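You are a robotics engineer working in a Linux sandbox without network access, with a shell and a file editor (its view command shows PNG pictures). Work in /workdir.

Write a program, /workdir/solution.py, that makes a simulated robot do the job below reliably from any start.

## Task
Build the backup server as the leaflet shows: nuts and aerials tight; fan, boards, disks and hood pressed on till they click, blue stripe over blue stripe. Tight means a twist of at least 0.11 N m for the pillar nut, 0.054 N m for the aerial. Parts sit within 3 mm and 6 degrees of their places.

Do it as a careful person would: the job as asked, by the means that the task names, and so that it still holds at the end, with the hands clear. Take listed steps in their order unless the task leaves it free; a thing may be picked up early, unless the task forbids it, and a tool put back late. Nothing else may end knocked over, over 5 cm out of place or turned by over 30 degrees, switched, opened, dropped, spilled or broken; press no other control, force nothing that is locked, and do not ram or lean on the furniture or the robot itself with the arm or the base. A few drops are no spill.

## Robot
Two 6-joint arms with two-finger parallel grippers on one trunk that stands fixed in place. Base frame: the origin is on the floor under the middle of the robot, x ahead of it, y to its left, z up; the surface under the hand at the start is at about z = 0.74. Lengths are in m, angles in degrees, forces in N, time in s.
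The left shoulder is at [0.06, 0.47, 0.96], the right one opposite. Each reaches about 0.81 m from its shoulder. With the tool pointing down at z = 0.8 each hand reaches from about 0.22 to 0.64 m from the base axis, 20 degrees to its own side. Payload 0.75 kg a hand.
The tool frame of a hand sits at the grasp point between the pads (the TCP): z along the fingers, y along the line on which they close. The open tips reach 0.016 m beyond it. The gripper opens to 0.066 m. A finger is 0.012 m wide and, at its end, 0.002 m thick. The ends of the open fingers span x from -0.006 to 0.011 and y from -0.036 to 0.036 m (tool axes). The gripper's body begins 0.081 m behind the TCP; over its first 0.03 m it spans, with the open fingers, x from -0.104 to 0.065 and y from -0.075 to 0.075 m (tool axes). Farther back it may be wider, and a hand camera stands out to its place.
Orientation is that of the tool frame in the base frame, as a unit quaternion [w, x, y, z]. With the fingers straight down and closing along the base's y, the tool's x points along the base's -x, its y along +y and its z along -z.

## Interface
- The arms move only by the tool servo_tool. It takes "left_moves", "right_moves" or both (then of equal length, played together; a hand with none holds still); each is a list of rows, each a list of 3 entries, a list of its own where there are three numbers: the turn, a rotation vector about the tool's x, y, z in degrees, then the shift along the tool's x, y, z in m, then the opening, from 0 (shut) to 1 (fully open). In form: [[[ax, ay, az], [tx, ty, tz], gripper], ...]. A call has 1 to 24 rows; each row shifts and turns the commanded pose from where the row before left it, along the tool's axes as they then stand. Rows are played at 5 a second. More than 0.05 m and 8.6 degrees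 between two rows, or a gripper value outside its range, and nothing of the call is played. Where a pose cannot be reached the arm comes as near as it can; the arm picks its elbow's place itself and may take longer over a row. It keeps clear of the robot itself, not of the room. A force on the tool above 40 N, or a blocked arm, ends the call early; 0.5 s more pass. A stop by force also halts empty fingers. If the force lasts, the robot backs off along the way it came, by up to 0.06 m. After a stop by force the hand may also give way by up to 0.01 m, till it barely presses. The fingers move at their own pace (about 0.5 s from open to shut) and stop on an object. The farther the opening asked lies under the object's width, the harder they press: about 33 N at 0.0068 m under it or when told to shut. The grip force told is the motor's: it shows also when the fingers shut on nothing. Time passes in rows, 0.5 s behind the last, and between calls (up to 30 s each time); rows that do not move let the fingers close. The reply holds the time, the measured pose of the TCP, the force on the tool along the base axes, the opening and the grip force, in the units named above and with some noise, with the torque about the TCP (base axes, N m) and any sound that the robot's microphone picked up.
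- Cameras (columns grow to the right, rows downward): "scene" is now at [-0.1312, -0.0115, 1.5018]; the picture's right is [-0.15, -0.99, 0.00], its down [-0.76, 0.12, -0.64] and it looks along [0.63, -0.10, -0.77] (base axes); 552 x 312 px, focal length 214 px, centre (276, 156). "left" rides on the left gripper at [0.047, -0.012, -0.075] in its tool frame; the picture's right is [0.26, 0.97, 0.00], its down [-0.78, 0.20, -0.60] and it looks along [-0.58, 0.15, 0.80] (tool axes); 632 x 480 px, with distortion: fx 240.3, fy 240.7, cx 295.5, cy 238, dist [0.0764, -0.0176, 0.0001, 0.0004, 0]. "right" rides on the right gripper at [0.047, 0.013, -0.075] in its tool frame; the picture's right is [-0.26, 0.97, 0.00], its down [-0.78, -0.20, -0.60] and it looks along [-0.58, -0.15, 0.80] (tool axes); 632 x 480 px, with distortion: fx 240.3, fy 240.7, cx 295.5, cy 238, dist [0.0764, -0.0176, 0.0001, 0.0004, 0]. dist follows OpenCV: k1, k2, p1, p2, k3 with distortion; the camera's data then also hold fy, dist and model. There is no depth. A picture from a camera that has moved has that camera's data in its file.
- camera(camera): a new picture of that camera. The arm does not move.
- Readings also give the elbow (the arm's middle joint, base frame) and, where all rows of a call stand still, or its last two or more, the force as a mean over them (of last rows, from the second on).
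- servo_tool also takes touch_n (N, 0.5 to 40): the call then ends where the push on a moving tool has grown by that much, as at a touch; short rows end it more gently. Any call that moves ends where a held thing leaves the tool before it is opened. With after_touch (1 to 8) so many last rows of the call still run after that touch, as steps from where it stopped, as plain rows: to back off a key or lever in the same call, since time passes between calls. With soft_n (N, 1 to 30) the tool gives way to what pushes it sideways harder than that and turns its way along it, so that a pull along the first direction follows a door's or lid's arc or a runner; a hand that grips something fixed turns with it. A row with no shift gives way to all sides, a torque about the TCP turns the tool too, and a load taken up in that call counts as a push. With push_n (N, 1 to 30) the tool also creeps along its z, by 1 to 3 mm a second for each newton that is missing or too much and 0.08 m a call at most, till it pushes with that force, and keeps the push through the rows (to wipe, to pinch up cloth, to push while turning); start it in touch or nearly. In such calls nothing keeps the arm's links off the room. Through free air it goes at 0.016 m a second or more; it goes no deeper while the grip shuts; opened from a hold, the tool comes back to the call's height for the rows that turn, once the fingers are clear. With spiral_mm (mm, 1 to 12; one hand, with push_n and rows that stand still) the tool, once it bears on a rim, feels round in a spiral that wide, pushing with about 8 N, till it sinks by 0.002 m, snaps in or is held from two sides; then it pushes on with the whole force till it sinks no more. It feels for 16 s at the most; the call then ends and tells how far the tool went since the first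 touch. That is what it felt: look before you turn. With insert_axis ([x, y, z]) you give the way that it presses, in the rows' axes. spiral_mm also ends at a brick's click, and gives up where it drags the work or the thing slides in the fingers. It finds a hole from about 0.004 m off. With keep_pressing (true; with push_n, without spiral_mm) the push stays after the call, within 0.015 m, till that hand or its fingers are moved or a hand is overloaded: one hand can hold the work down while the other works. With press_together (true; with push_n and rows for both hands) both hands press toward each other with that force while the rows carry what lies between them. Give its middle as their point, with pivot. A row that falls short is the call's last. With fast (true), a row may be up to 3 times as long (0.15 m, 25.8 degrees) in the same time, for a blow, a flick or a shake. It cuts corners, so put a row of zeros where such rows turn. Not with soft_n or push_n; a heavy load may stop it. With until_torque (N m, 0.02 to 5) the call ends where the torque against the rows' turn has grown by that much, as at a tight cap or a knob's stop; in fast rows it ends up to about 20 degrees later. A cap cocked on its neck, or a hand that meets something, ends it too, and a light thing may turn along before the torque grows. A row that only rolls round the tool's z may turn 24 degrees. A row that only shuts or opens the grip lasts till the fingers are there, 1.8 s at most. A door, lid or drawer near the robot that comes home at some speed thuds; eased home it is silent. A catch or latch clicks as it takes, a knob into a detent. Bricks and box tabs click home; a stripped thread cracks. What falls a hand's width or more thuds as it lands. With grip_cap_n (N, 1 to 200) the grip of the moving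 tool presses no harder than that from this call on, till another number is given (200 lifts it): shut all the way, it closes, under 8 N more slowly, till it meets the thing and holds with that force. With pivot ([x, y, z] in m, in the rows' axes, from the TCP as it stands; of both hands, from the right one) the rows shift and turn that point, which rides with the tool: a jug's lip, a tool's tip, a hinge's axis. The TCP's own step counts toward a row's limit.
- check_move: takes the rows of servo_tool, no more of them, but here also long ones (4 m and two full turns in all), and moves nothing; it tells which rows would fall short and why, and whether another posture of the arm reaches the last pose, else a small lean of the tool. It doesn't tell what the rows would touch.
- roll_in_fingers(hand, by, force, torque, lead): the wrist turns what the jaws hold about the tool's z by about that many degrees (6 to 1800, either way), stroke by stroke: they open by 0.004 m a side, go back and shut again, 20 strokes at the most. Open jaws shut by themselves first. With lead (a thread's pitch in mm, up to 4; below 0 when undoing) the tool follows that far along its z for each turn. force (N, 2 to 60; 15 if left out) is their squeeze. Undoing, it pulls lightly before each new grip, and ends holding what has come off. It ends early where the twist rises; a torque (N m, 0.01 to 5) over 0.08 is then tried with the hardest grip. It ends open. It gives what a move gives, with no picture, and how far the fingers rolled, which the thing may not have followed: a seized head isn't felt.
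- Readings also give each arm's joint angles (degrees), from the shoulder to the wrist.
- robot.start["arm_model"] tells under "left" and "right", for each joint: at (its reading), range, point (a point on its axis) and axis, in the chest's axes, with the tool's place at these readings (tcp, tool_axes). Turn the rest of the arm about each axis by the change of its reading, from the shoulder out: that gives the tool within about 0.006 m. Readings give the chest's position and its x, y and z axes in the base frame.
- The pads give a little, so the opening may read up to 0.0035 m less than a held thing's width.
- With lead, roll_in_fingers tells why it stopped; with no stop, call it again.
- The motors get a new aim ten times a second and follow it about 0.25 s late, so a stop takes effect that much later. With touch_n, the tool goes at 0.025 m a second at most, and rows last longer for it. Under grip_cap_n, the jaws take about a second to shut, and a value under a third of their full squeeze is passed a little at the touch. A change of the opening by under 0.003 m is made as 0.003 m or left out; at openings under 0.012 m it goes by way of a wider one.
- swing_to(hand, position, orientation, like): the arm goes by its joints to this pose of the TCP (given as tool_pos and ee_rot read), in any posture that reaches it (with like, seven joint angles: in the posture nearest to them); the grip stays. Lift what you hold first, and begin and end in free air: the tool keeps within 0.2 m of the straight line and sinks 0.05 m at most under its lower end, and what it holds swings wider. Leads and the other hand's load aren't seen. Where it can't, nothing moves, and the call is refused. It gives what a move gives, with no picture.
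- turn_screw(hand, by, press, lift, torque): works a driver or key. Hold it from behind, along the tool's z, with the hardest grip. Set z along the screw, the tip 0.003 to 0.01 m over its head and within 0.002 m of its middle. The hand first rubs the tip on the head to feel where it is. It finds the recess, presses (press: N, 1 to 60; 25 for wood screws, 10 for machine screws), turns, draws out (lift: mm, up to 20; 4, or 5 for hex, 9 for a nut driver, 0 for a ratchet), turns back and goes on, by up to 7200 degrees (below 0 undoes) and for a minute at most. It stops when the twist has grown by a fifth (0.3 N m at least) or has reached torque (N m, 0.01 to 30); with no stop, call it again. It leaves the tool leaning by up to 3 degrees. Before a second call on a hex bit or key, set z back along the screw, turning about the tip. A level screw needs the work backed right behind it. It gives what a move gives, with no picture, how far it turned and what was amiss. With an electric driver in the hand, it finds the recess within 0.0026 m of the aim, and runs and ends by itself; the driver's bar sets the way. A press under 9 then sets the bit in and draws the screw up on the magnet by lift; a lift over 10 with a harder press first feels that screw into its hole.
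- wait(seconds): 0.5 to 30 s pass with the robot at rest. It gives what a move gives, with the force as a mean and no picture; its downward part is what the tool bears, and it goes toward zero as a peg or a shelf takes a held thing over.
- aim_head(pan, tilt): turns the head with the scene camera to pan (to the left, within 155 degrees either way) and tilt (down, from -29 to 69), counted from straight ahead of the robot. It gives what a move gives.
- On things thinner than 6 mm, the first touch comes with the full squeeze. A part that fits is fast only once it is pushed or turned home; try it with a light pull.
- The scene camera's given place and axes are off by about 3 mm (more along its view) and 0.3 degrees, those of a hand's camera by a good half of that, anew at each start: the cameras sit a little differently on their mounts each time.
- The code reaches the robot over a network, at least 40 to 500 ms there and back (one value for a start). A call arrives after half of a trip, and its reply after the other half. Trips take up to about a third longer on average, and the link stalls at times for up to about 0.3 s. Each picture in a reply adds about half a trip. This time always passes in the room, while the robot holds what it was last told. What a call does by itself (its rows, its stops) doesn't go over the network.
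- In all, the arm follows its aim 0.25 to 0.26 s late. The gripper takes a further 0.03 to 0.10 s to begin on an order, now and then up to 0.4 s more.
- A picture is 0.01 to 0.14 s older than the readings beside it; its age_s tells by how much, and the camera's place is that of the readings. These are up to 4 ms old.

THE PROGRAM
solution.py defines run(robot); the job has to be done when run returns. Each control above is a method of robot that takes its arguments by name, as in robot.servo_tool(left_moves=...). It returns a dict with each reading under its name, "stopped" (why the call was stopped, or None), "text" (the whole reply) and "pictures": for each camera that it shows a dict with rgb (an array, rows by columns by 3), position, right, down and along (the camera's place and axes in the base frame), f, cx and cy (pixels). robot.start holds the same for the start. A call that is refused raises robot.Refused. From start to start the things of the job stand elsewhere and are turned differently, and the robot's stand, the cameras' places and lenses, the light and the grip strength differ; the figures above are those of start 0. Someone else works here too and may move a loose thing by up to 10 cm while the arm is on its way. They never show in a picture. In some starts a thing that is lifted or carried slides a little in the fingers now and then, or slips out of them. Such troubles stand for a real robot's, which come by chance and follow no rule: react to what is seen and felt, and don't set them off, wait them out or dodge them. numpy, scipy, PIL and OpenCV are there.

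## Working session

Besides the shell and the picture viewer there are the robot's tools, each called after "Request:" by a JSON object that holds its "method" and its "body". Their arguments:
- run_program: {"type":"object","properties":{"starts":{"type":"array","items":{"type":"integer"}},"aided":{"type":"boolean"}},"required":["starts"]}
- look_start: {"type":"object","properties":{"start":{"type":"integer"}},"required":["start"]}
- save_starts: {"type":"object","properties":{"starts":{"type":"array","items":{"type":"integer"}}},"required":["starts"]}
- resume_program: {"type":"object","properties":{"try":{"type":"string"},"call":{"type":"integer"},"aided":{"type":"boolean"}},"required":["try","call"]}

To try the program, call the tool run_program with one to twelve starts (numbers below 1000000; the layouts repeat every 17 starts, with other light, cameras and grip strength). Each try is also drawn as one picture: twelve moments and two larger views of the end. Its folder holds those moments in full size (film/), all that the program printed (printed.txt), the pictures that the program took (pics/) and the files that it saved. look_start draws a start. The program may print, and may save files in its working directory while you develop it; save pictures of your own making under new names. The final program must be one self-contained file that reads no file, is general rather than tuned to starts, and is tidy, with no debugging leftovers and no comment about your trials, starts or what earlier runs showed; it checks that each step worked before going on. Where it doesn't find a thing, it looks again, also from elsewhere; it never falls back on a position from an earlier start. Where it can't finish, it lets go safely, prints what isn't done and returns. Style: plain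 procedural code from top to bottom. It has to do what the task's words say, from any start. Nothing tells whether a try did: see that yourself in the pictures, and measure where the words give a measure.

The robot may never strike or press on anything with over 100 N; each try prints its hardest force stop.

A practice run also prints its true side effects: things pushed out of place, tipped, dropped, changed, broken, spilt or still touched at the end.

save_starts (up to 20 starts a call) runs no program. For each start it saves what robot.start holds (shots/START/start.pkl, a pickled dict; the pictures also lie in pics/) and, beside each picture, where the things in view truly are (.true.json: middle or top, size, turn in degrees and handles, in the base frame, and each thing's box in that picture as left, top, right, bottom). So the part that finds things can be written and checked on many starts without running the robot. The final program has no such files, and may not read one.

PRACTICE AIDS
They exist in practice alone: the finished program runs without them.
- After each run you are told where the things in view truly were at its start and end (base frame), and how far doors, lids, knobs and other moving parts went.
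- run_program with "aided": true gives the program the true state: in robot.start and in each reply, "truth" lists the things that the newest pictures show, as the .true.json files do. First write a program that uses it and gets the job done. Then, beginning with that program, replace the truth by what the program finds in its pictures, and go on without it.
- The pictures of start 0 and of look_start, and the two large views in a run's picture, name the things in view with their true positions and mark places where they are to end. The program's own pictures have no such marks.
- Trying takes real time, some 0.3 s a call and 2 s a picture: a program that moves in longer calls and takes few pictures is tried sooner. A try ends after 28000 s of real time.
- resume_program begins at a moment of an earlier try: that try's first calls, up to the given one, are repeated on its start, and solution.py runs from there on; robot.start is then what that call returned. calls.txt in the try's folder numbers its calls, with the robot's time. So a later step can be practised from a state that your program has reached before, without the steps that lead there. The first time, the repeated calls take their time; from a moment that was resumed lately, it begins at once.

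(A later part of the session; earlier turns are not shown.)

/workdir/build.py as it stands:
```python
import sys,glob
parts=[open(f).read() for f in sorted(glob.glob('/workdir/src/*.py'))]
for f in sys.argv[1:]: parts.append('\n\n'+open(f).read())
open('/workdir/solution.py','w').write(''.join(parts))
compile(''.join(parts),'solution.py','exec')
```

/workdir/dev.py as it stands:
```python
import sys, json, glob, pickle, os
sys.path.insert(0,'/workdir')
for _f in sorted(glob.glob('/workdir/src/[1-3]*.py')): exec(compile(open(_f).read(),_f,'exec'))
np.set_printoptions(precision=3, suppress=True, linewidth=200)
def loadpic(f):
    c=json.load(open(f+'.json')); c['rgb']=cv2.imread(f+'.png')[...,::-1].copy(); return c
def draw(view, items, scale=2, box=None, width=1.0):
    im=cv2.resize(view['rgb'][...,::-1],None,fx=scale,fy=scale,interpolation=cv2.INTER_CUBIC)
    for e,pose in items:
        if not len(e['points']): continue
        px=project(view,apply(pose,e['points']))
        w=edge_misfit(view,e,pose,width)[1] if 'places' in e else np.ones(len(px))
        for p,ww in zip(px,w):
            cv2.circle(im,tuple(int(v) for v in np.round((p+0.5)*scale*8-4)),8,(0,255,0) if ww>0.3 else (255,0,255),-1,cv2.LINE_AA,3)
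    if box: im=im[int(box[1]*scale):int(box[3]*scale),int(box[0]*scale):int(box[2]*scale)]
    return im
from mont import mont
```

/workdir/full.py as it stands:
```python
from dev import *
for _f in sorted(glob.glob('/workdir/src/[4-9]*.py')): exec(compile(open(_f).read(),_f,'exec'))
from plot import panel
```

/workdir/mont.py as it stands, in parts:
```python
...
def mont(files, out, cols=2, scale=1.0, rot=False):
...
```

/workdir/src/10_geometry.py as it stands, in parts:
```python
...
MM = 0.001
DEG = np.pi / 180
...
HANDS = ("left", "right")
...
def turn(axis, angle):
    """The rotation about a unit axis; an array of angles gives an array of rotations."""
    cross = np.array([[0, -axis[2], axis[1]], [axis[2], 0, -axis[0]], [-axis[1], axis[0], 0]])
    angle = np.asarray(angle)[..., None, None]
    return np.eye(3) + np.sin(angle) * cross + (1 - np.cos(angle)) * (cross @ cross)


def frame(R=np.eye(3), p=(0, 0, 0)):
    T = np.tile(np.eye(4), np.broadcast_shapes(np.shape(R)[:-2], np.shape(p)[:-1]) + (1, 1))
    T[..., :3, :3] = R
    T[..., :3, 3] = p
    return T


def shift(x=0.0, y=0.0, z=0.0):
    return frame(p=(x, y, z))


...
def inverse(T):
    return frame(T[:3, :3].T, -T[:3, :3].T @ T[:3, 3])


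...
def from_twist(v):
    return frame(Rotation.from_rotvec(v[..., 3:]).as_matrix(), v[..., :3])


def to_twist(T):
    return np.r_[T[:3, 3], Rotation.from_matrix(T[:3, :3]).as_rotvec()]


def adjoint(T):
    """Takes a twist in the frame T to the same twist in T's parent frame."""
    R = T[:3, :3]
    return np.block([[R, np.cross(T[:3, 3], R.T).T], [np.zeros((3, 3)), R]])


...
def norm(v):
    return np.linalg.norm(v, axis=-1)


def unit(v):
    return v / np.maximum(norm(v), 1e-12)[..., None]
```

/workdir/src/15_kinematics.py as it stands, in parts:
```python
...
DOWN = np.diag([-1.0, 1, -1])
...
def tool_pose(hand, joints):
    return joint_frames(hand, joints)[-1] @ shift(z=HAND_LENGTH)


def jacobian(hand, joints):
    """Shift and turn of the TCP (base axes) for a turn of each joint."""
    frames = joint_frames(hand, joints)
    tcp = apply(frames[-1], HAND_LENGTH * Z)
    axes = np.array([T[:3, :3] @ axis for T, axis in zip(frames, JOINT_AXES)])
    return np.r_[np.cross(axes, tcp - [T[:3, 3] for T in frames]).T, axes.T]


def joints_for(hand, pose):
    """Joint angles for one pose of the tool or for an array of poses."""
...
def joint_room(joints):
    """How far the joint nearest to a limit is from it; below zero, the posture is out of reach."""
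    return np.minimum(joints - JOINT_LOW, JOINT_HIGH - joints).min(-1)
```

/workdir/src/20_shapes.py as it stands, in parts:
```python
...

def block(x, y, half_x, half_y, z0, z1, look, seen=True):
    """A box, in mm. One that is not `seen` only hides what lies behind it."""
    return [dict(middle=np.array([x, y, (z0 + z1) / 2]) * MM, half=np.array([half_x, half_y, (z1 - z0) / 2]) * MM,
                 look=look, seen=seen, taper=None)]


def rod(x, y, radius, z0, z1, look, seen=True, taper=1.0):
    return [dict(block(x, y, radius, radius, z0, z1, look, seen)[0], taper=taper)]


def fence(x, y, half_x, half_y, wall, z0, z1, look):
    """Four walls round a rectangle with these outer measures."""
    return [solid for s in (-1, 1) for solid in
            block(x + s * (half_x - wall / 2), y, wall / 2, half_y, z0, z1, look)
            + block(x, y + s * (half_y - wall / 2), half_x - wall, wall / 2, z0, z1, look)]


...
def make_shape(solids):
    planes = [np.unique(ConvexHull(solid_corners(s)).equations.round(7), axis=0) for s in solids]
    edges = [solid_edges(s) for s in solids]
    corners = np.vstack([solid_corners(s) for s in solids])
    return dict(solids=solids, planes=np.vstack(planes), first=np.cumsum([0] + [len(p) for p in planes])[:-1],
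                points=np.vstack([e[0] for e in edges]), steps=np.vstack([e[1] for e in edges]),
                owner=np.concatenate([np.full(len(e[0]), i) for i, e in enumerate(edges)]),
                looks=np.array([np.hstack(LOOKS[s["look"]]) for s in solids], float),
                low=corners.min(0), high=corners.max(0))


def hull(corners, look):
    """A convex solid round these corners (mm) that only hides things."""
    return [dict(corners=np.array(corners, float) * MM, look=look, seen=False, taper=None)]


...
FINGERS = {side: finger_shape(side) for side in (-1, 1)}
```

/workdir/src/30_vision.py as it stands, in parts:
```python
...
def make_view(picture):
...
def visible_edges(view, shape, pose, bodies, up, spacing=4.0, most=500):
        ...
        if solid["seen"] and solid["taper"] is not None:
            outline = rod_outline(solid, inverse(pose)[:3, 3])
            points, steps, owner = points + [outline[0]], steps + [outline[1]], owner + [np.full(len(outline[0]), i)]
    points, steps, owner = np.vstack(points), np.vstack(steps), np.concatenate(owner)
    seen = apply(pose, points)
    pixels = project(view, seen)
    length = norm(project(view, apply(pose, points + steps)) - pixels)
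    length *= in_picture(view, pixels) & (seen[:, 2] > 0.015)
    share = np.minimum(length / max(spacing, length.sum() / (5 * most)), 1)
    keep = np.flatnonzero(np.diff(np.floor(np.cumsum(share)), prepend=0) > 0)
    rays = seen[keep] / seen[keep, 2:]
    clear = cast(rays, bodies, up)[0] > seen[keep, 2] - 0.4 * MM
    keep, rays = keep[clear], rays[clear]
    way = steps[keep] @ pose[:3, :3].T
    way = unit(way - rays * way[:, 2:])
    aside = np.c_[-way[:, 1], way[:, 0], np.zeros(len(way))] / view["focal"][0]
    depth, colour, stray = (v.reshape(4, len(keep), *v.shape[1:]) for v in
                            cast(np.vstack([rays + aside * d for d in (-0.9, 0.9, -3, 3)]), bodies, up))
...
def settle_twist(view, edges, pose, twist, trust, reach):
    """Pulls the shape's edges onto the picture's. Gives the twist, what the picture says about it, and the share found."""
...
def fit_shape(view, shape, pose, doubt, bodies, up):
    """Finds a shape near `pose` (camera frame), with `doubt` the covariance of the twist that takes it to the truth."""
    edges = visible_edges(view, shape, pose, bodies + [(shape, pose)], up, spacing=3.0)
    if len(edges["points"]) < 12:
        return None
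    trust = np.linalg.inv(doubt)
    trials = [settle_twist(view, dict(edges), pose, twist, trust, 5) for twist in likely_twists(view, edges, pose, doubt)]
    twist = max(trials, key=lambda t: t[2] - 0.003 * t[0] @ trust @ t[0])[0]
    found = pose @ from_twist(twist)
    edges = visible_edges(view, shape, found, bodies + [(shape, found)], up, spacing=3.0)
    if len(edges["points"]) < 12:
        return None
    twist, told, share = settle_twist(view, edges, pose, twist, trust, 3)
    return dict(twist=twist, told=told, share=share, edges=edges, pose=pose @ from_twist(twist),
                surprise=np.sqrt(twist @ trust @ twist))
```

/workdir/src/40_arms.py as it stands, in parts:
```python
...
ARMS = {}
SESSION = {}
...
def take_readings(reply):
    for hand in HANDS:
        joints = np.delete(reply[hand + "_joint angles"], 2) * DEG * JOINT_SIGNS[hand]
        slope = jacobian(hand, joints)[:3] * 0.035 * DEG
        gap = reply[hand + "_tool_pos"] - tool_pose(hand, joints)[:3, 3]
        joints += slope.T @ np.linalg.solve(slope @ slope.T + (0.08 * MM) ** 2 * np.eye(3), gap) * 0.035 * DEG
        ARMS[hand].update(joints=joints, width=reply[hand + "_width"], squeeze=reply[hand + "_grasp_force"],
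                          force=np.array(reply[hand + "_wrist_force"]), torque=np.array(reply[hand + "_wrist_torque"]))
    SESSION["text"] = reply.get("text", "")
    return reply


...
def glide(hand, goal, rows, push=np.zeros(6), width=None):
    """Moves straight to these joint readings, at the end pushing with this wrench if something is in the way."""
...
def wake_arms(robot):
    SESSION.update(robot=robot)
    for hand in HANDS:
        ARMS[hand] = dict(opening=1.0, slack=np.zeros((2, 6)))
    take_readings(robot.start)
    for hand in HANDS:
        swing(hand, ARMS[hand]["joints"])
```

```bash
cd /workdir && python3 - <<'E'
s=open('src/20_shapes.py').read()
s=s.replace('''def block(x, y, half_x, half_y, z0, z1, look, seen=True):
    """A box, in mm. One that is not `seen` only hides what lies behind it."""''','''def block(x, y, half_x, half_y, z0, z1, look, seen=1.0):
    """A box, in mm. `seen` is the share of its edges to look for; with 0 it only hides what lies behind it."""''')
s=s.replace('look, seen=True, taper=1.0)','look, seen=1.0, taper=1.0)').replace('seen=False, taper=None','seen=0, taper=None')
s=s.replace('''                low=corners.min(0), high=corners.max(0))''','''                seen=np.array([s["seen"] for s in solids], float), low=corners.min(0), high=corners.max(0))''')
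open('src/20_shapes.py','w').write(s)
s=open('src/30_vision.py').read()
s=s.replace('''    share = np.minimum(length / max(spacing, length.sum() / (5 * most)), 1)
''','''    density = shape["seen"][owner]
    share = np.minimum(length / max(spacing, length @ density / (5 * most)), 1) * density
''')
open('src/30_vision.py','w').write(s)
E
cat > src/25_parts.py <<'E'


# ---------------------------------------------------------------- the parts, in mm, from the middle of their underside

SIDES = (-1, 1)


def case_solids():
    solids = block(0, 0, 98.5, 73.5, 0, 7.3, "black") + fence(0, 0, 94.65, 69.65, 2.05, 7.3, 19, "black")
    solids += block(0, 0, 92.6, 67.6, 6, 9.8, "board", 0) + block(0, -73.5, 30, 0.2, 2.9, 7.3, "blue")
    solids += block(-33, 0, 22.3, 22.3, 9.8, 14.3, "black") + block(-33, 0, 15.2, 15.2, 14.2, 14.4, "gold")
    for i in SIDES:
        for j in SIDES:
            solids += block(-33 + i * 20.8, j * 16.3, 1.5, 6, 14.4, 17.3, "black", 0)
            solids += block(-33 + i * 16.3, j * 20.8, 6, 1.5, 14.4, 17.3, "black", 0)
        solids += rod(-33, i * 44, 4.3, 9.8, 20, "brass", 0) + rod(-33, i * 44, 2, 20, 32, "steel")
    solids += fence(-68.05, -55.1, 17.8, 4.75, 2.45, 9.8, 17, "blue")
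    for memory, disk in ((-79.1, 45.1), (13.1, 77.1)):
        solids += fence(memory, 0, 4.78, 37.75, 2.45, 9.8, 17, "white") + fence(disk, 0, 7.9, 53.2, 2.65, 9.8, 27, "black")
    return solids


def hood_solids():
    solids = block(0, 0, 98.5, 73.5, 0, 86, "hood") + block(0, 0, 39.4, 7, 86, 103.7, "grey")
    for i in SIDES:
        solids += rod(i * 75.2, 52, 5.3, 86, 87, "brass") + rod(i * 75.2, 52, 2.85, 87, 94.3, "brass")
    for x in np.linspace(-81.6, -16.55, 16):
        solids += block(x, -38.45, 1.1, 20.75, 86, 86.05, "grey", 0.25)
    return solids


def sink_solids():
    solids = block(0, 0, 23.1, 23.6, 0, 22, "fins")
    for x in np.linspace(-22.3, 22.3, 13):
        solids += block(x, 0, 0.8, 23.6, 22, 22.3, "steel", 0.15)
    for j in SIDES:
        solids += block(0, j * 24.6, 23, 0.75, 22.3, 25.9, "steel") + block(0, j * 37.6, 7.65, 14, 3.6, 3.9, "steel")
        solids += rod(0, j * 44, 3, 3.9, 3.95, "grey")
    return solids


def card_holder_solids():
    solids = block(0, 0, 45, 132.5, 0, 14, "wood") + fence(0, -112.8, 20, 6.6, 3.7, 14, 21, "wood")
    for i in SIDES:
        solids += fence(i * 22.1, -49.6, 6.65, 39.9, 3.7, 14, 21, "wood") + fence(i * 22.1, 68, 9.55, 55.2, 3.7, 14, 28, "wood")
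    return solids


def peg_holder_solids():
    return (block(0, 0, 115, 25, 0, 14, "wood") + block(-87, 0, 12, 12, 14, 22, "wood", 0)
            + [s for x in (-39.5, 5.5, 50.5, 95.5) for s in rod(x, 0, 1.7, 14, 22, "wood", 0)])


def memory_solids():
    return block(0, 0, 0.75, 35, 0, 30, "green") + [s for y in (-25.6, -8.55, 8.55, 25.6)
                                                    for s in block(0, y, 2, 6.35, 9, 27.4, "chip")]


SHAPES = {kind: make_shape(solids) for kind, solids in {
    "case": case_solids(),
    "hood": hood_solids(),
    "heat sink": sink_solids(),
    "card holder": card_holder_solids(),
    "peg holder": peg_holder_solids(),
    "memory": memory_solids(),
    "processor": block(0, 0, 19, 19, 0, 1.6, "board") + block(0, 0, 16, 16, 1.6, 5, "steel"),
    "fan": block(0, 0, 23, 23, 0, 12, "grey") + rod(0, 0, 20.9, 12, 12.05, "red", 0.5),
    "nut": rod(0, 0, 5, 0, 22, "brass") + rod(0, 0, 8, 22, 34, "brass"),
    "wireless card": block(0, 0, 15, 0.75, 0, 32, "blue") + block(0, 0, 11, 2, 9, 28, "label"),
    "disk": block(0, 0, 5, 50, 0, 70, "steel") + block(0, 0, 5.05, 40.3, 52.3, 64.1, "red", 0.5),
    "aerial": rod(0, 0, 7, 0, 21, "black") + rod(0, 0, 6, 21, 85, "black", taper=0.72),
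}.items()}


def at(x, y, z):
    return shift(x * MM, y * MM, z * MM)


# Where the holders keep their parts, and where the leaflet puts each part: (on what, where).
STORES = {
    "processor": ("peg holder", at(-87, 0, 22)),
    "aerial 1": ("peg holder", at(50.5, 0, 14)),
    "aerial 2": ("peg holder", at(95.5, 0, 14)),
    "wireless card": ("card holder", at(0, -112.8, 14)),
    "memory 1": ("card holder", at(-22.1, -49.6, 14)),
    "memory 2": ("card holder", at(22.1, -49.6, 14)),
    "disk 1": ("card holder", at(-22.1, 68, 14)),
    "disk 2": ("card holder", at(22.1, 68, 14)),
}
SEATS = {
    "processor": ("case", at(-33, 0, 14.4)),
    "heat sink": ("case", at(-33, 0, 19.4)),
    "nut 1": ("case", at(-33, -44, 23.3)),
    "nut 2": ("case", at(-33, 44, 23.3)),
    "fan": ("heat sink", at(0, 0, 22.3)),
    "wireless card": ("case", at(-68.05, -55.1, 9.8)),
    "memory 1": ("case", at(-79.1, 0, 9.8)),
    "memory 2": ("case", at(13.1, 0, 9.8)),
    "disk 1": ("case", at(45.1, 0, 9.8)),
    "disk 2": ("case", at(77.1, 0, 9.8)),
    "hood": ("case", at(0, 0, 7.3)),
    "aerial 1": ("hood", at(-75.2, 52, 87)),
    "aerial 2": ("hood", at(75.2, 52, 87)),
}
THINGS = ("case", "card holder", "peg holder") + tuple(SEATS)


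def kind_of(name):
    return name.rstrip(" 12")


def shape_of(name):
    return SHAPES[kind_of(name)]
E
cat > src/35_world.py <<'E'


# ---------------------------------------------------------------- what is known of the room

# Hands, cameras and things hang in one tree of frames. One Kalman filter holds the doubt about all of them,
# and about the offsets of the joints, by which a hand truly lies some degrees from where it is read.

MOUNTS = {"left": from_twist(np.array([0.04705, -0.01249, -0.07465, -0.54422, -0.41868, 1.26413])),
          "right": from_twist(np.array([0.04719, 0.01224, -0.07577, -0.44837, -0.58196, 1.75971]))}
STATES = [hand + part for hand in HANDS for part in ("", " joints", " camera")] + list(THINGS)
SLOT = {name: slice(6 * i, 6 * i + 6) for i, name in enumerate(STATES)}
DOUBT = np.zeros((6 * len(STATES), 6 * len(STATES)))
NODES = {}


def spread(shifts, turns):
    """The covariance of a twist, from its deviations in mm and degrees."""
    return np.diag(np.r_[np.ones(3) * shifts * MM, np.ones(3) * turns * DEG] ** 2)


def spread_about(centre, shifts, turns):
    """The same, where the deviations are given along and about the axes of the frame `centre`."""
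    return adjoint(centre) @ spread(shifts, turns) @ adjoint(centre).T


WOBBLE = spread(0.45, 0.2)
OFFSETS_DOUBT = np.diag((np.array([1.2, 0.5, 0.5, 2.5, 2.0, 2.5]) * DEG) ** 2)


def note(name, parent, pose, doubt):
    """Starts afresh with a thing that lies at `pose` in its parent's frame."""
    NODES[name] = dict(parent=parent, pose=pose)
    DOUBT[SLOT[name]] = DOUBT[:, SLOT[name]] = 0
    loosen(name, doubt)


def loosen(name, doubt):
    DOUBT[SLOT[name], SLOT[name]] += doubt


def pose_of(name):
    if name is None:
        return np.eye(4)
    node = NODES[name]
    if name in HANDS:
        return tool_pose(name, node["joints"] + node["offsets"]) @ node["pose"]
    return pose_of(node["parent"]) @ node["pose"]


def between(base, name):
    return inverse(pose_of(base)) @ pose_of(name)


def sway(name):
    """How the filter's states move a frame, as a twist in that frame."""
    slope = np.zeros((6, len(DOUBT)))
    if name is None:
        return slope
    node = NODES[name]
    if name in HANDS:
        slope[:, SLOT[name + " joints"]] = np.kron(np.eye(2), pose_of(name)[:3, :3].T) @ jacobian(name, node["joints"] + node["offsets"])
    else:
        slope = adjoint(inverse(node["pose"])) @ sway(node["parent"])
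    slope[:, SLOT[name]] += np.eye(6)
    return slope


def sway_between(base, name):
    return sway(name) - adjoint(between(name, base)) @ sway(base)


def doubt_between(base, name):
    slope = sway_between(base, name)
    return slope @ DOUBT @ slope.T


def learn(base, name, told, pull):
    """Takes in a measure of one frame from another: its information matrix, and that times the twist measured."""
    slope = sway_between(base, name)
    gain = DOUBT @ slope.T @ np.linalg.inv(np.eye(6) + told @ slope @ DOUBT @ slope.T)
    change = gain @ pull
    DOUBT[:] -= gain @ told @ slope @ DOUBT
    DOUBT[:] = (DOUBT + DOUBT.T) / 2
    for key, node in NODES.items():
        node["pose"] = node["pose"] @ from_twist(change[SLOT[key]])
    for hand in HANDS:
        NODES[hand]["offsets"] += change[SLOT[hand + " joints"]]


def insist(base, name, pose, doubt):
    """Takes in that a thing lies at `pose` in the frame of `base`, give or take `doubt`."""
    told = np.linalg.inv(doubt)
    learn(base, name, told, told @ to_twist(between(name, base) @ pose))


def attach(name, parent):
    """From now on the thing moves with this parent."""
    change = np.eye(len(DOUBT))
    change[SLOT[name]] = sway_between(parent, name)
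    DOUBT[:] = change @ DOUBT @ change.T
    NODES[name].update(pose=between(parent, name), parent=parent)


def rides_on(name, base):
    return name == base or (name in NODES and rides_on(NODES[name]["parent"], base))


def stand_at(hand, joints):
    """Notes new joint readings. The farther the hand has gone, the less its small stray is still the same."""
    node = NODES[hand]
    gone = norm(to_twist(inverse(tool_pose(hand, node["joints"])) @ tool_pose(hand, joints)) * (1, 1, 1, 0.12, 0.12, 0.12))
    kept = np.exp(-(gone / 0.12) ** 1.5)
    DOUBT[SLOT[hand]] *= kept
    DOUBT[:, SLOT[hand]] *= kept
    loosen(hand, (1 - kept ** 2) * WOBBLE)
    node.update(joints=joints, pose=from_twist(kept * to_twist(node["pose"])))


def readings_for(hand, pose):
    """The joint readings at which the hand truly has this pose (or these poses)."""
    return joints_for(hand, pose @ inverse(NODES[hand]["pose"])) - NODES[hand]["offsets"]


def note_hands():
    NODES.clear()
    for hand in HANDS:
        note(hand, None, np.eye(4), WOBBLE)
        note(hand + " camera", hand, MOUNTS[hand], spread((1.2, 1.2, 2.3), 0.22))
        NODES[hand].update(joints=np.zeros(6), offsets=np.zeros(6))
        DOUBT[SLOT[hand + " joints"]] = DOUBT[:, SLOT[hand + " joints"]] = 0
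        loosen(hand + " joints", OFFSETS_DOUBT)
E
cat > src/45_looking.py <<'E'


# ---------------------------------------------------------------- looking

def take_view(hand):
    view = make_view(SESSION["robot"].camera(camera=hand)["pictures"][hand])
    view.update(hand=hand, width=ARMS[hand]["width"], joints=joints_for(hand, view["told"] @ inverse(MOUNTS[hand])))
    ARMS[hand]["joints"] = view["joints"]
    stand_at(hand, view["joints"])
    return view


def bodies_in(view, but=None):
    """The fingers and all known things, with their poses in the camera's frame."""
    eye = inverse(pose_of(view["hand"] + " camera"))
    tool = eye @ pose_of(view["hand"])
    return ([(FINGERS[side], tool @ shift(y=side * view["width"] / 2)) for side in SIDES]
            + [(shape_of(name), eye @ pose_of(name)) for name in THINGS if name in NODES and name != but])


def take_in(view, name, fit, floor):
    """Lets the filter learn from a fit, but never more than `floor` allows."""
    soften = np.linalg.inv(np.eye(6) + fit["told"] @ floor)
    learn(view["hand"] + " camera", name, soften @ fit["told"], soften @ (fit["told"] + fit["trust"]) @ fit["twist"])


def look_at_fingers(view):
    """The empty fingers tell how the camera sits on its mount."""
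    tip, heel = np.array([8.54, 0.05, 16.66]), np.array([-1.85, 0.05, 16.66])
    lines = ((tip, heel, np.linspace(0.25, 0.75, 5)), (heel, np.array([-23.14, 5.72, -45]), np.linspace(0.04, 0.85, 30)),
             (tip, np.array([19.95, 30.21, -45]), np.linspace(0.04, 0.45, 30)))
    points = np.vstack([((a + np.outer(shares, b - a)) * MM + Y * view["width"] / 2) * (1, side, 1)
                        for side in SIDES for a, b, shares in lines])
    steps = np.vstack([np.tile(unit(b - a) * (1, side, 1) * MM, (len(shares), 1)) for side in SIDES for a, b, shares in lines])
    edges = dict(points=points, steps=steps, change=np.full((len(points), 3), 100.0), signed=np.zeros(len(points), bool))
    hand = view["hand"]
    pose, trust, twist = between(hand + " camera", hand), np.linalg.inv(doubt_between(hand + " camera", hand)), np.zeros(6)
    for reach in (9, 5, 3):
        twist, told, share = settle_twist(view, edges, pose, twist, trust, reach)
    if share > 0.5:
        take_in(view, hand, dict(twist=twist, told=told, trust=trust), spread(0.3, 0.3))


def fit_thing(view, name, extra=0):
    camera = view["hand"] + " camera"
    doubt = doubt_between(camera, name) + spread(0.05, 0.05) + extra
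    return fit_shape(view, shape_of(name), between(camera, name), doubt, bodies_in(view, name), pose_of(camera)[2, :3])


def notice(view, name, least=0.42):
    """Looks for a thing where it should be. True if it is there, False if not, None if this view cannot tell."""
    fit = fit_thing(view, name)
    if fit is None:
        return None
    if fit["share"] < least or fit["surprise"] > 6:
        return False
    shape = shape_of(name)
    take_in(view, name, fit, spread_about(frame(p=fit["edges"]["points"].mean(0)), 0.12, 0.012 / norm(shape["high"] - shape["low"])))
    return True
E
python3 - <<'E'
s=open('/workdir/src/30_vision.py').read()
s=s.replace("return dict(twist=twist, told=told, share=share,","return dict(twist=twist, told=told, trust=trust, share=share,")
open('/workdir/src/30_vision.py','w').write(s)
s=open('/workdir/src/40_arms.py').read()
s=s.replace('''torque=np.array(reply[hand + "_wrist_torque"]))
''','''torque=np.array(reply[hand + "_wrist_torque"]))
        stand_at(hand, joints)
''').replace('''    SESSION.update(robot=robot)
''','''    SESSION.update(robot=robot)
    note_hands()
''')
open('/workdir/src/40_arms.py','w').write(s)
E
cat > /tmp/s.py <<'E'
import sys; sys.path.insert(0,'/workdir')
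from full import *
for x,y,z,hd,lean,roll in [(0.31,0.36,1.06,0,0,0),(0.40,0.34,1.04,0,18,0),(0.40,0.14,1.03,0,20,0),(0.31,0.12,1.06,0,0,0),(0.31,0.05,1.06,0,0,0),(0.40,0.10,1.03,0,20,0),(0.30,0.47,1.0,0,0,0)]:
    T=frame(turn(Z,hd*DEG)@turn(Y,-lean*DEG)@DOWN,(x,y,z)); q=joints_for('left',T); print(q/DEG,joint_room(q)/DEG,T[:3,2])
E
python3 /tmp/s.py
```

```text
[-23.749 -16.251 107.18    0.     89.071 -23.749] 30.929064745118772 [ 0.  0. -1.]
[-25.042  -9.483 106.314   8.171  66.977 -27.171] 53.023069997728996 [ 0.309  0.    -0.951]
[-50.538  13.544  80.274  15.963  73.772 -53.35 ] 44.27360961118533 [ 0.342  0.    -0.94 ]
[-54.462  14.15   71.367   0.     94.483 -54.462] 25.517156957632082 [ 0.  0. -1.]
[-59.237  28.608  48.895   0.    102.497 -59.237] 12.89487522566954 [ 0.  0. -1.]
[-53.713  20.115  70.551  16.391  77.682 -55.588] 34.55115529552501 [ 0.342  0.    -0.94 ]
[  0.    -21.325 123.115   0.     78.21    0.   ] 36.885054856498016 [ 0.  0. -1.]
```

```bash
cd /workdir && cat > exp/t_survey.py <<'E'
import pickle
def camera_at(x,y,z,tip,swivel=0):
    a=tip*DEG
    return frame(turn(Z,swivel*DEG)@np.array([[0,np.cos(a),np.sin(a)],[1,0,0],[0,np.sin(a),-np.cos(a)]]),(x,y,z))
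def run(robot):
    wake_arms(robot)
    L=[]
    def go(h,T):
        q=joints_for(h,T); q0=ARMS[h]['joints']
        n=2+int(np.abs(q-q0).max()/(8*DEG))
        r=glide(h,q,n)[0]
        if r: print('stop',r)
    park={h:frame(DOWN,(0.28,s*0.47,1.02)) for h,s in zip(HANDS,(1,-1))}
    go('right',park['right'])
    for h,s,ys in (('left',1,(0.10,0.36)),('right',-1,(-0.08,-0.27))):
        for x,y,z,tip,sw in ((0.27,ys[0],1.13,37,0),(0.33,ys[0],1.11,57,-12*s),(0.33,ys[1],1.11,57,0),(0.27,ys[1],1.13,37,0)):
            go(h,camera_at(x,y,z,tip,sw)@inverse(MOUNTS[h]))
            r=robot.camera(camera=h)
            L.append(dict(hand=h,pic=r['pictures'][h],width=ARMS[h]['width'],joints=ARMS[h]['joints'],truth=r.get('truth')))
        go(h,park[h])
    r=robot.camera(camera='scene'); L.append(dict(hand='scene',pic=r['pictures']['scene'],truth=r.get('truth')))
    pickle.dump(L,open('survey.pkl','wb'))
E
python3 build.py exp/t_survey.py
```

```text
(no output)
```

Request:
{"method": "run_program", "body": {"starts": [0,1,2,3,4,5,6,7,8], "aided": true}}

```text
start 0: the program ran to its end; ended at 33 s after 22 calls; force stops 0; side effects: none; picture: runs/016_start0/film.png
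truly, at the start (base frame, m): server case middle [0.513, -0.009, 0.757], turned -96.0 degrees; processor middle [0.313, -0.097, 0.764], turned -91.0 degrees; heat sink middle [0.309, 0.056, 0.753], turned -94.0 degrees; pillar nut middle [0.382, -0.076, 0.747], turned 24.0 degrees; pillar nut middle [0.234, -0.302, 0.747], turned -164.0 degrees; cooling fan middle [0.331, -0.012, 0.746], turned -92.0 degrees; memory module middle [0.359, 0.196, 0.769], turned -85.0 degrees; memory module middle [0.363, 0.153, 0.769], turned -85.0 degrees; wireless card middle [0.298, 0.17, 0.77], turned -85.0 degrees; hard disk middle [0.476, 0.206, 0.789], turned -85.0 degrees; hard disk middle [0.479, 0.162, 0.789], turned -85.0 degrees; server hood middle [0.461, -0.218, 0.792], turned -2.0 degrees; aerial middle [0.312, -0.234, 0.796], turned -91.0 degrees; aerial middle [0.311, -0.279, 0.796], turned -91.0 degrees; slotted holder middle [0.41, 0.178, 0.754], turned -85.0 degrees; peg holder middle [0.312, -0.184, 0.751], turned -91.0 degrees
truly, at the end (base frame, m): server case middle [0.513, -0.009, 0.757], turned -96.0 degrees; processor middle [0.313, -0.097, 0.764], turned -91.0 degrees; heat sink middle [0.309, 0.056, 0.753], turned -94.0 degrees; pillar nut middle [0.382, -0.076, 0.747], turned 24.0 degrees; pillar nut middle [0.234, -0.302, 0.747], turned -164.0 degrees; cooling fan middle [0.331, -0.012, 0.746], turned -92.0 degrees; memory module middle [0.359, 0.196, 0.769], turned -85.0 degrees; memory module middle [0.363, 0.153, 0.769], turned -85.0 degrees; wireless card middle [0.298, 0.17, 0.77], turned -85.0 degrees; hard disk middle [0.476, 0.206, 0.789], turned -85.0 degrees; hard disk middle [0.479, 0.162, 0.789], turned -85.0 degrees; server hood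 middle [0.461, -0.218, 0.792], turned -2.0 degrees; aerial middle [0.312, -0.234, 0.796], turned -91.0 degrees; aerial middle [0.311, -0.279, 0.796], turned -91.0 degrees; brown pizza box left front ear middle [0.328, 0.531, 0.741], turned to -0.0 degrees (shut 90.0, open 0.0); webcam middle [0.375, 0.375, 0.749], turned -6.0 degrees
truly, parts that move: brown pizza box inner wall turns from 90 (shut) to 0 (open) degrees: -0 at the start, -0 to -0 on the way, -0 at the end; brown pizza box left front ear turns from 90 (shut) to 0 (open) degrees: -0 at the start, -0 to -0 on the way, -0 at the end

start 1: the program ran to its end; ended at 33 s after 22 calls; force stops 0; side effects: none; picture: runs/016_start1/film.png
truly, at the start (base frame, m): server case middle [0.557, -0.016, 0.757], turned -83.0 degrees; processor middle [0.338, -0.078, 0.764], turned -98.0 degrees; heat sink middle [0.387, 0.008, 0.753], turned -95.0 degrees; pillar nut middle [0.323, -0.147, 0.761], turned 60.0 degrees; pillar nut middle [0.353, -0.249, 0.747], turned -175.0 degrees; cooling fan middle [0.372, 0.125, 0.746], turned -19.0 degrees; memory module middle [0.462, 0.257, 0.769], turned -95.0 degrees; memory module middle [0.458, 0.213, 0.769], turned -95.0 degrees; wireless card middle [0.397, 0.241, 0.77], turned -95.0 degrees; hard disk middle [0.578, 0.247, 0.789], turned -95.0 degrees; hard disk middle [0.575, 0.203, 0.789], turned -95.0 degrees; server hood middle [0.524, -0.247, 0.792], turned 2.0 degrees; aerial middle [0.319, -0.214, 0.796], turned -98.0 degrees; aerial middle [0.312, -0.258, 0.796], turned -98.0 degrees; peg holder middle [0.326, -0.164, 0.751], turned -98.0 degrees; slotted holder middle [0.509, 0.231, 0.754], turned -95.0 degrees
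truly, at the end (base frame, m): server case middle [0.557, -0.016, 0.757], turned -83.0 degrees; processor middle [0.338, -0.078, 0.764], turned -98.0 degrees; heat sink middle [0.387, 0.008, 0.753], turned -95.0 degrees; pillar nut middle [0.323, -0.147, 0.761], turned 60.0 degrees; pillar nut middle [0.353, -0.249, 0.747], turned -175.0 degrees; cooling fan middle [0.372, 0.125, 0.746], turned -19.0 degrees; memory module middle [0.462, 0.257, 0.769], turned -95.0 degrees; memory module middle [0.458, 0.213, 0.769], turned -95.0 degrees; wireless card middle [0.397, 0.241, 0.77], turned -95.0 degrees; hard disk middle [0.578, 0.247, 0.789], turned -95.0 degrees; hard disk middle [0.575, 0.203, 0.789], turned -95.0 degrees; server hood middle [0.524, -0.247, 0.792], turned 2.0 degrees; aerial middle [0.319, -0.214, 0.796], turned -98.0 degrees; aerial middle [0.312, -0.258, 0.796], turned -98.0 degrees; brown pizza box left front ear middle [0.378, 0.531, 0.741], turned to -0.0 degrees (shut 90.0, open 0.0); webcam middle [0.425, 0.375, 0.749], turned -6.0 degrees
truly, parts that move: brown pizza box left front ear turns from 90 (shut) to 0 (open) degrees: -0 at the start, -0 to -0 on the way, -0 at the end; brown pizza box left side turns from 90 (shut) to 0 (open) degrees: -0 at the start, -0 to -0 on the way, -0 at the end

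start 2: the program ran to its end; ended at 30 s after 22 calls; force stops 0; side effects: none; picture: runs/016_start2/film.png
truly, at the start (base frame, m): server case middle [0.599, 0.05, 0.757], turned 0.0 degrees; processor middle [0.357, -0.026, 0.764], turned -88.0 degrees; heat sink middle [0.442, 0.122, 0.753], turned -6.0 degrees; pillar nut middle [0.567, 0.16, 0.747], turned 75.0 degrees; pillar nut middle [0.338, 0.152, 0.747], turned -118.0 degrees; cooling fan middle [0.365, 0.057, 0.746], turned 8.0 degrees; memory module middle [0.487, 0.291, 0.769], turned -84.0 degrees; memory module middle [0.492, 0.247, 0.769], turned -84.0 degrees; wireless card middle [0.427, 0.263, 0.77], turned -84.0 degrees; hard disk middle [0.604, 0.302, 0.789], turned -84.0 degrees; hard disk middle [0.608, 0.258, 0.789], turned -84.0 degrees; server hood middle [0.569, -0.158, 0.792], turned -23.0 degrees; aerial middle [0.361, -0.163, 0.796], turned -88.0 degrees; aerial middle [0.363, -0.208, 0.796], turned -88.0 degrees; peg holder middle [0.36, -0.113, 0.751], turned -88.0 degrees; slotted holder middle [0.539, 0.274, 0.754], turned -84.0 degrees
truly, at the end (base frame, m): server case middle [0.599, 0.05, 0.757], turned 0.0 degrees; processor middle [0.357, -0.026, 0.764], turned -88.0 degrees; heat sink middle [0.442, 0.122, 0.753], turned -6.0 degrees; pillar nut middle [0.567, 0.16, 0.747], turned 75.0 degrees; pillar nut middle [0.338, 0.152, 0.747], turned -118.0 degrees; cooling fan middle [0.365, 0.057, 0.746], turned 8.0 degrees; memory module middle [0.487, 0.291, 0.769], turned -84.0 degrees; memory module middle [0.492, 0.247, 0.769], turned -84.0 degrees; wireless card middle [0.427, 0.263, 0.77], turned -84.0 degrees; hard disk middle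 [0.604, 0.302, 0.789], turned -84.0 degrees; hard disk middle [0.608, 0.258, 0.789], turned -84.0 degrees; server hood middle [0.569, -0.158, 0.792], turned -23.0 degrees; aerial middle [0.361, -0.163, 0.796], turned -88.0 degrees; aerial middle [0.363, -0.208, 0.796], turned -88.0 degrees; brown pizza box left front ear middle [0.428, 0.581, 0.741], turned to -0.0 degrees (shut 90.0, open 0.0); webcam middle [0.475, 0.425, 0.749], turned -6.0 degrees
truly, parts that move: brown pizza box left front ear turns from 90 (shut) to 0 (open) degrees: -0 at the start, -0 to -0 on the way, -0 at the end

start 3: the program ran to its end; ended at 35 s after 22 calls; force stops 0; side effects: none; picture: runs/016_start3/film.png
truly, at the start (base frame, m): server case middle [0.547, 0.045, 0.757], turned -92.0 degrees; processor middle [0.318, -0.053, 0.764], turned -82.0 degrees; heat sink middle [0.342, 0.106, 0.753], turned -90.0 degrees; pillar nut middle [0.394, 0.161, 0.747], turned -158.0 degrees; pillar nut middle [0.382, -0.191, 0.747], turned 4.0 degrees; cooling fan middle [0.413, -0.054, 0.746], turned -97.0 degrees; memory module middle [0.431, 0.277, 0.769], turned -95.0 degrees; memory module middle [0.427, 0.233, 0.769], turned -95.0 degrees; wireless card middle [0.366, 0.261, 0.77], turned -95.0 degrees; hard disk middle [0.547, 0.266, 0.789], turned -95.0 degrees; hard disk middle [0.543, 0.223, 0.789], turned -95.0 degrees; server hood middle [0.544, -0.185, 0.792], turned -5.0 degrees; aerial middle [0.338, -0.189, 0.796], turned -82.0 degrees; aerial middle [0.344, -0.234, 0.796], turned -82.0 degrees; peg holder middle [0.331, -0.14, 0.751], turned -82.0 degrees; slotted holder middle [0.478, 0.251, 0.754], turned -95.0 degrees
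truly, at the end (base frame, m): server case middle [0.547, 0.045, 0.757], turned -92.0 degrees; processor middle [0.318, -0.053, 0.764], turned -82.0 degrees; heat sink middle [0.342, 0.106, 0.753], turned -90.0 degrees; pillar nut middle [0.394, 0.161, 0.747], turned -158.0 degrees; pillar nut middle [0.382, -0.191, 0.747], turned 4.0 degrees; cooling fan middle [0.413, -0.054, 0.746], turned -97.0 degrees; memory module middle [0.431, 0.277, 0.769], turned -95.0 degrees; memory module middle [0.427, 0.233, 0.769], turned -95.0 degrees; wireless card middle [0.366, 0.261, 0.77], turned -95.0 degrees; hard disk middle [0.547, 0.266, 0.789], turned -95.0 degrees; hard disk middle [0.543, 0.223, 0.789], turned -95.0 degrees; server hood middle [0.544, -0.185, 0.792], turned -5.0 degrees; aerial middle [0.338, -0.189, 0.796], turned -82.0 degrees; aerial middle [0.344, -0.234, 0.796], turned -82.0 degrees; webcam middle [0.425, 0.425, 0.749], turned -6.0 degrees; brown pizza box left front ear middle [0.378, 0.581, 0.741], turned to -0.0 degrees (shut 90.0, open 0.0)
truly, parts that move: brown pizza box left front ear turns from 90 (shut) to 0 (open) degrees: -0 at the start, -0 to -0 on the way, -0 at the end

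start 4: the program ran to its end; ended at 31 s after 22 calls; force stops 0; side effects: none; picture: runs/016_start4/film.png
truly, at the start (base frame, m): server case middle [0.478, 0.067, 0.757], turned 92.0 degrees; processor middle [0.351, 0.012, 0.764], turned -89.0 degrees; heat sink middle [0.339, 0.17, 0.753], turned -162.0 degrees; pillar nut middle [0.308, -0.23, 0.747], turned 170.0 degrees; pillar nut middle [0.294, -0.178, 0.747], turned -96.0 degrees; cooling fan middle [0.319, 0.28, 0.746], turned -115.0 degrees; memory module middle [0.456, 0.328, 0.769], turned -95.0 degrees; memory module middle [0.452, 0.284, 0.769], turned -95.0 degrees; wireless card middle [0.391, 0.312, 0.77], turned -95.0 degrees; hard disk middle [0.573, 0.317, 0.789], turned -95.0 degrees; hard disk middle [0.568, 0.273, 0.789], turned -95.0 degrees; server hood middle [0.536, -0.127, 0.792], turned 0.0 degrees; aerial middle [0.354, -0.125, 0.796], turned -89.0 degrees; aerial middle [0.355, -0.17, 0.796], turned -89.0 degrees; slotted holder middle [0.503, 0.301, 0.754], turned -95.0 degrees; peg holder middle [0.353, -0.075, 0.751], turned -89.0 degrees
truly, at the end (base frame, m): server case middle [0.478, 0.067, 0.757], turned 92.0 degrees; processor middle [0.351, 0.012, 0.764], turned -89.0 degrees; heat sink middle [0.339, 0.17, 0.753], turned -162.0 degrees; pillar nut middle [0.308, -0.23, 0.747], turned 170.0 degrees; pillar nut middle [0.294, -0.178, 0.747], turned -96.0 degrees; cooling fan middle [0.319, 0.28, 0.746], turned -115.0 degrees; memory module middle [0.456, 0.328, 0.769], turned -95.0 degrees; memory module middle [0.452, 0.284, 0.769], turned -95.0 degrees; wireless card middle [0.391, 0.312, 0.77], turned -95.0 degrees; hard disk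 middle [0.573, 0.317, 0.789], turned -95.0 degrees; hard disk middle [0.568, 0.273, 0.789], turned -95.0 degrees; server hood middle [0.536, -0.127, 0.792], turned 0.0 degrees; aerial middle [0.354, -0.125, 0.796], turned -89.0 degrees; aerial middle [0.355, -0.17, 0.796], turned -89.0 degrees; webcam middle [0.425, 0.475, 0.749], turned -6.0 degrees; brown pizza box left front ear middle [0.378, 0.631, 0.741], turned to -0.0 degrees (shut 90.0, open 0.0)
truly, parts that move: brown pizza box left front ear turns from 90 (shut) to 0 (open) degrees: -0 at the start, -0 to -0 on the way, -0 at the end

start 5: the program ran to its end; ended at 42 s after 22 calls; force stops 0; side effects: none; picture: runs/016_start5/film.png
truly, at the start (base frame, m): server case middle [0.603, -0.029, 0.757], turned -95.0 degrees; processor middle [0.416, -0.109, 0.764], turned -96.0 degrees; heat sink middle [0.6, 0.295, 0.753], turned 91.0 degrees; pillar nut middle [0.335, -0.102, 0.747], turned 130.0 degrees; pillar nut middle [0.358, -0.289, 0.753], turned 172.0 degrees; cooling fan middle [0.406, 0.032, 0.746], turned -148.0 degrees; memory module middle [0.417, 0.21, 0.769], turned -90.0 degrees; memory module middle [0.417, 0.166, 0.769], turned -90.0 degrees; wireless card middle [0.354, 0.188, 0.77], turned -90.0 degrees; hard disk middle [0.534, 0.209, 0.789], turned -90.0 degrees; hard disk middle [0.534, 0.165, 0.789], turned -90.0 degrees; server hood middle [0.568, -0.236, 0.792], turned -7.0 degrees; aerial middle [0.402, -0.245, 0.796], turned -96.0 degrees; aerial middle [0.398, -0.29, 0.796], turned -96.0 degrees; peg holder middle [0.407, -0.195, 0.751], turned -96.0 degrees; slotted holder middle [0.467, 0.188, 0.754], turned -90.0 degrees
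truly, at the end (base frame, m): server case middle [0.603, -0.029, 0.757], turned -95.0 degrees; processor middle [0.416, -0.109, 0.764], turned -96.0 degrees; heat sink middle [0.6, 0.295, 0.753], turned 91.0 degrees; pillar nut middle [0.335, -0.102, 0.747], turned 130.0 degrees; pillar nut middle [0.358, -0.289, 0.753], turned 172.0 degrees; cooling fan middle [0.406, 0.032, 0.746], turned -148.0 degrees; memory module middle [0.417, 0.21, 0.769], turned -90.0 degrees; memory module middle [0.417, 0.166, 0.769], turned -90.0 degrees; wireless card middle [0.354, 0.188, 0.77], turned -90.0 degrees; hard disk middle [0.534, 0.209, 0.789], turned -90.0 degrees; hard disk middle [0.534, 0.165, 0.789], turned -90.0 degrees; server hood middle [0.568, -0.236, 0.792], turned -7.0 degrees; aerial middle [0.402, -0.245, 0.796], turned -96.0 degrees; aerial middle [0.398, -0.29, 0.796], turned -96.0 degrees; brown pizza box left front ear middle [0.428, 0.531, 0.741], turned to -0.0 degrees (shut 90.0, open 0.0); webcam middle [0.475, 0.375, 0.749], turned -6.0 degrees
truly, parts that move: brown pizza box left front ear turns from 90 (shut) to 0 (open) degrees: -0 at the start, -0 to -0 on the way, -0 at the end

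start 6: the program ran to its end; ended at 33 s after 22 calls; force stops 0; side effects: none; picture: runs/016_start6/film.png
truly, at the start (base frame, m): server case middle [0.448, 0.027, 0.757], turned -95.0 degrees; processor middle [0.224, -0.019, 0.764], turned -93.0 degrees; heat sink middle [0.301, 0.097, 0.753], turned 161.0 degrees; pillar nut middle [0.301, 0.011, 0.747], turned 133.0 degrees; pillar nut middle [0.276, -0.096, 0.747], turned 67.0 degrees; cooling fan middle [0.321, -0.05, 0.746], turned 87.0 degrees; memory module middle [0.324, 0.255, 0.769], turned -95.0 degrees; memory module middle [0.321, 0.211, 0.769], turned -95.0 degrees; wireless card middle [0.26, 0.239, 0.77], turned -95.0 degrees; hard disk middle [0.441, 0.244, 0.789], turned -95.0 degrees; hard disk middle [0.437, 0.201, 0.789], turned -95.0 degrees; server hood middle [0.438, -0.192, 0.792], turned 7.0 degrees; aerial middle [0.216, -0.156, 0.796], turned -93.0 degrees; aerial middle [0.214, -0.201, 0.796], turned -93.0 degrees; slotted holder middle [0.372, 0.228, 0.754], turned -95.0 degrees; peg holder middle [0.219, -0.106, 0.751], turned -93.0 degrees
truly, at the end (base frame, m): server case middle [0.448, 0.027, 0.757], turned -95.0 degrees; processor middle [0.224, -0.019, 0.764], turned -93.0 degrees; heat sink middle [0.301, 0.097, 0.753], turned 161.0 degrees; pillar nut middle [0.301, 0.011, 0.747], turned 133.0 degrees; cooling fan middle [0.321, -0.05, 0.746], turned 87.0 degrees; memory module middle [0.324, 0.255, 0.769], turned -95.0 degrees; memory module middle [0.321, 0.211, 0.769], turned -95.0 degrees; wireless card middle [0.26, 0.239, 0.77], turned -95.0 degrees; hard disk middle [0.441, 0.244, 0.789], turned -95.0 degrees; hard disk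 middle [0.437, 0.201, 0.789], turned -95.0 degrees; server hood middle [0.438, -0.192, 0.792], turned 7.0 degrees; aerial middle [0.216, -0.156, 0.796], turned -93.0 degrees; aerial middle [0.214, -0.201, 0.796], turned -93.0 degrees; webcam middle [0.325, 0.425, 0.749], turned -6.0 degrees; brown pizza box left front ear middle [0.278, 0.581, 0.741], turned to -0.0 degrees (shut 90.0, open 0.0); brown pizza box inner wall middle [0.385, 0.524, 0.741], turned to -0.0 degrees (shut 90.0, open 0.0)
truly, parts that move: brown pizza box left front ear turns from 90 (shut) to 0 (open) degrees: -0 at the start, -0 to -0 on the way, -0 at the end; brown pizza box inner wall turns from 90 (shut) to 0 (open) degrees: -0 at the start, -0 to -0 on the way, -0 at the end

start 7: the program ran to its end; ended at 30 s after 22 calls; force stops 0; side effects: none; picture: runs/016_start7/film.png
truly, at the start (base frame, m): server case middle [0.562, 0.002, 0.757], turned -85.0 degrees; processor middle [0.317, -0.055, 0.764], turned -82.0 degrees; heat sink middle [0.334, 0.054, 0.753], turned 38.0 degrees; pillar nut middle [0.342, -0.137, 0.761], turned -24.0 degrees; pillar nut middle [0.391, -0.328, 0.747], turned -117.0 degrees; cooling fan middle [0.318, 0.191, 0.746], turned -98.0 degrees; memory module middle [0.461, 0.222, 0.769], turned -87.0 degrees; memory module middle [0.463, 0.178, 0.769], turned -87.0 degrees; wireless card middle [0.399, 0.196, 0.77], turned -87.0 degrees; hard disk middle [0.578, 0.228, 0.789], turned -87.0 degrees; hard disk middle [0.58, 0.184, 0.789], turned -87.0 degrees; server hood middle [0.543, -0.24, 0.792], turned 6.0 degrees; aerial middle [0.335, -0.19, 0.796], turned -82.0 degrees; aerial middle [0.341, -0.235, 0.796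], turned -82.0 degrees; peg holder middle [0.329, -0.141, 0.751], turned -82.0 degrees; slotted holder middle [0.512, 0.202, 0.754], turned -87.0 degrees
truly, at the end (base frame, m): server case middle [0.562, 0.002, 0.757], turned -85.0 degrees; processor middle [0.317, -0.055, 0.764], turned -82.0 degrees; heat sink middle [0.334, 0.054, 0.753], turned 38.0 degrees; pillar nut middle [0.342, -0.137, 0.761], turned -24.0 degrees; pillar nut middle [0.391, -0.328, 0.747], turned -117.0 degrees; cooling fan middle [0.318, 0.191, 0.746], turned -98.0 degrees; memory module middle [0.461, 0.222, 0.769], turned -87.0 degrees; wireless card middle [0.399, 0.196, 0.77], turned -87.0 degrees; hard disk middle [0.578, 0.228, 0.789], turned -87.0 degrees; hard disk middle [0.58, 0.184, 0.789], turned -87.0 degrees; server hood middle [0.543, -0.24, 0.792], turned 6.0 degrees; aerial middle [0.335, -0.19, 0.796], turned -82.0 degrees; aerial middle [0.341, -0.235, 0.796], turned -82.0 degrees; brown pizza box left front ear middle [0.378, 0.531, 0.741], turned to -0.0 degrees (shut 90.0, open 0.0); webcam middle [0.425, 0.375, 0.749], turned -6.0 degrees; brown pizza box left side middle [0.378, 0.638, 0.741], turned to -0.0 degrees (shut 90.0, open 0.0)
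truly, parts that move: brown pizza box left front ear turns from 90 (shut) to 0 (open) degrees: -0 at the start, -0 to -0 on the way, -0 at the end; brown pizza box left side turns from 90 (shut) to 0 (open) degrees: -0 at the start, -0 to -0 on the way, -0 at the end; brown pizza box inner wall turns from 90 (shut) to 0 (open) degrees: -0 at the start, -0 to -0 on the way, -0 at the end

start 8: the program ran to its end; ended at 44 s after 22 calls; force stops 0; side effects: none; picture: runs/016_start8/film.png
truly, at the start (base frame, m): server case middle [0.551, 0.131, 0.757], turned -82.0 degrees; processor middle [0.315, 0.025, 0.764], turned -83.0 degrees; heat sink middle [0.363, 0.244, 0.753], turned -78.0 degrees; pillar nut middle [0.379, -0.088, 0.747], turned -18.0 degrees; cooling fan middle [0.374, 0.163, 0.746], turned -83.0 degrees; memory module middle [0.438, 0.399, 0.769], turned -87.0 degrees; memory module middle [0.44, 0.355, 0.769], turned -87.0 degrees; wireless card middle [0.376, 0.373, 0.77], turned -87.0 degrees; hard disk middle [0.555, 0.405, 0.789], turned -87.0 degrees; hard disk middle [0.557, 0.361, 0.789], turned -87.0 degrees; server hood middle [0.54, -0.095, 0.792], turned 0.0 degrees; aerial middle [0.332, -0.11, 0.796], turned -83.0 degrees; aerial middle [0.338, -0.155, 0.796], turned -83.0 degrees; peg holder middle [0.326, -0.061, 0.751], turned -83.0 degrees; webcam middle [0.425, 0.525, 0.749], turned -6.0 degrees; slotted holder middle [0.489, 0.379, 0.754], turned -87.0 degrees
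truly, at the end (base frame, m): server case middle [0.551, 0.131, 0.757], turned -82.0 degrees; processor middle [0.315, 0.025, 0.764], turned -83.0 degrees; heat sink middle [0.363, 0.244, 0.753], turned -78.0 degrees; pillar nut middle [0.281, 0.115, 0.747], turned -173.0 degrees; pillar nut middle [0.379, -0.088, 0.747], turned -18.0 degrees; cooling fan middle [0.374, 0.163, 0.746], turned -83.0 degrees; memory module middle [0.438, 0.399, 0.769], turned -87.0 degrees; memory module middle [0.44, 0.355, 0.769], turned -87.0 degrees; wireless card middle [0.376, 0.373, 0.77], turned -87.0 degrees; hard disk middle [0.555, 0.405, 0.789], turned -87.0 degrees; hard disk middle [0.557, 0.361, 0.789], turned -87.0 degrees; server hood middle [0.54, -0.095, 0.792], turned 0.0 degrees; aerial middle [0.332, -0.11, 0.796], turned -83.0 degrees; aerial middle [0.338, -0.155, 0.796], turned -83.0 degrees; webcam middle [0.425, 0.525, 0.749], turned -6.0 degrees; slotted holder middle [0.489, 0.379, 0.754], turned -87.0 degrees
```

```bash
cd /workdir && cat > /tmp/z.py <<'E'
import sys; sys.path.insert(0,'/workdir')
from full import *
L=pickle.load(open('runs/016_start%s/survey.pkl'%sys.argv[1],'rb'))
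mont([l['pic']['rgb'][::-1,::-1,::-1][130:] if l['hand']!='scene' else l['pic']['rgb'][...,::-1] for l in L],'v/a.png',3,1)
print(L[0]['truth'][0] if isinstance(L[0]['truth'],list) else L[0]['truth'].keys())
print([t for t in L[-1]['truth'] if 'nut' in t['name']])
E
python3 /tmp/z.py 6
```

```text
{'name': 'server case', 'centre': [0.448, 0.027, 0.757], 'size': [0.197, 0.147, 0.033], 'yaw': -95.0, 'tilt': 0, 'foot_top_z': [0.74, 0.773]}
[{'name': 'pillar nut', 'centre': [0.301, 0.011, 0.747], 'size': [0.016, 0.016, 0.034], 'yaw': 133.0, 'tilt': 83, 'foot_top_z': [0.736, 0.758]}, {'name': 'pillar nut', 'centre': [0.276, -0.096, 0.747], 'size': [0.016, 0.016, 0.034], 'yaw': 67.0, 'tilt': 83, 'foot_top_z': [0.736, 0.758]}]
```

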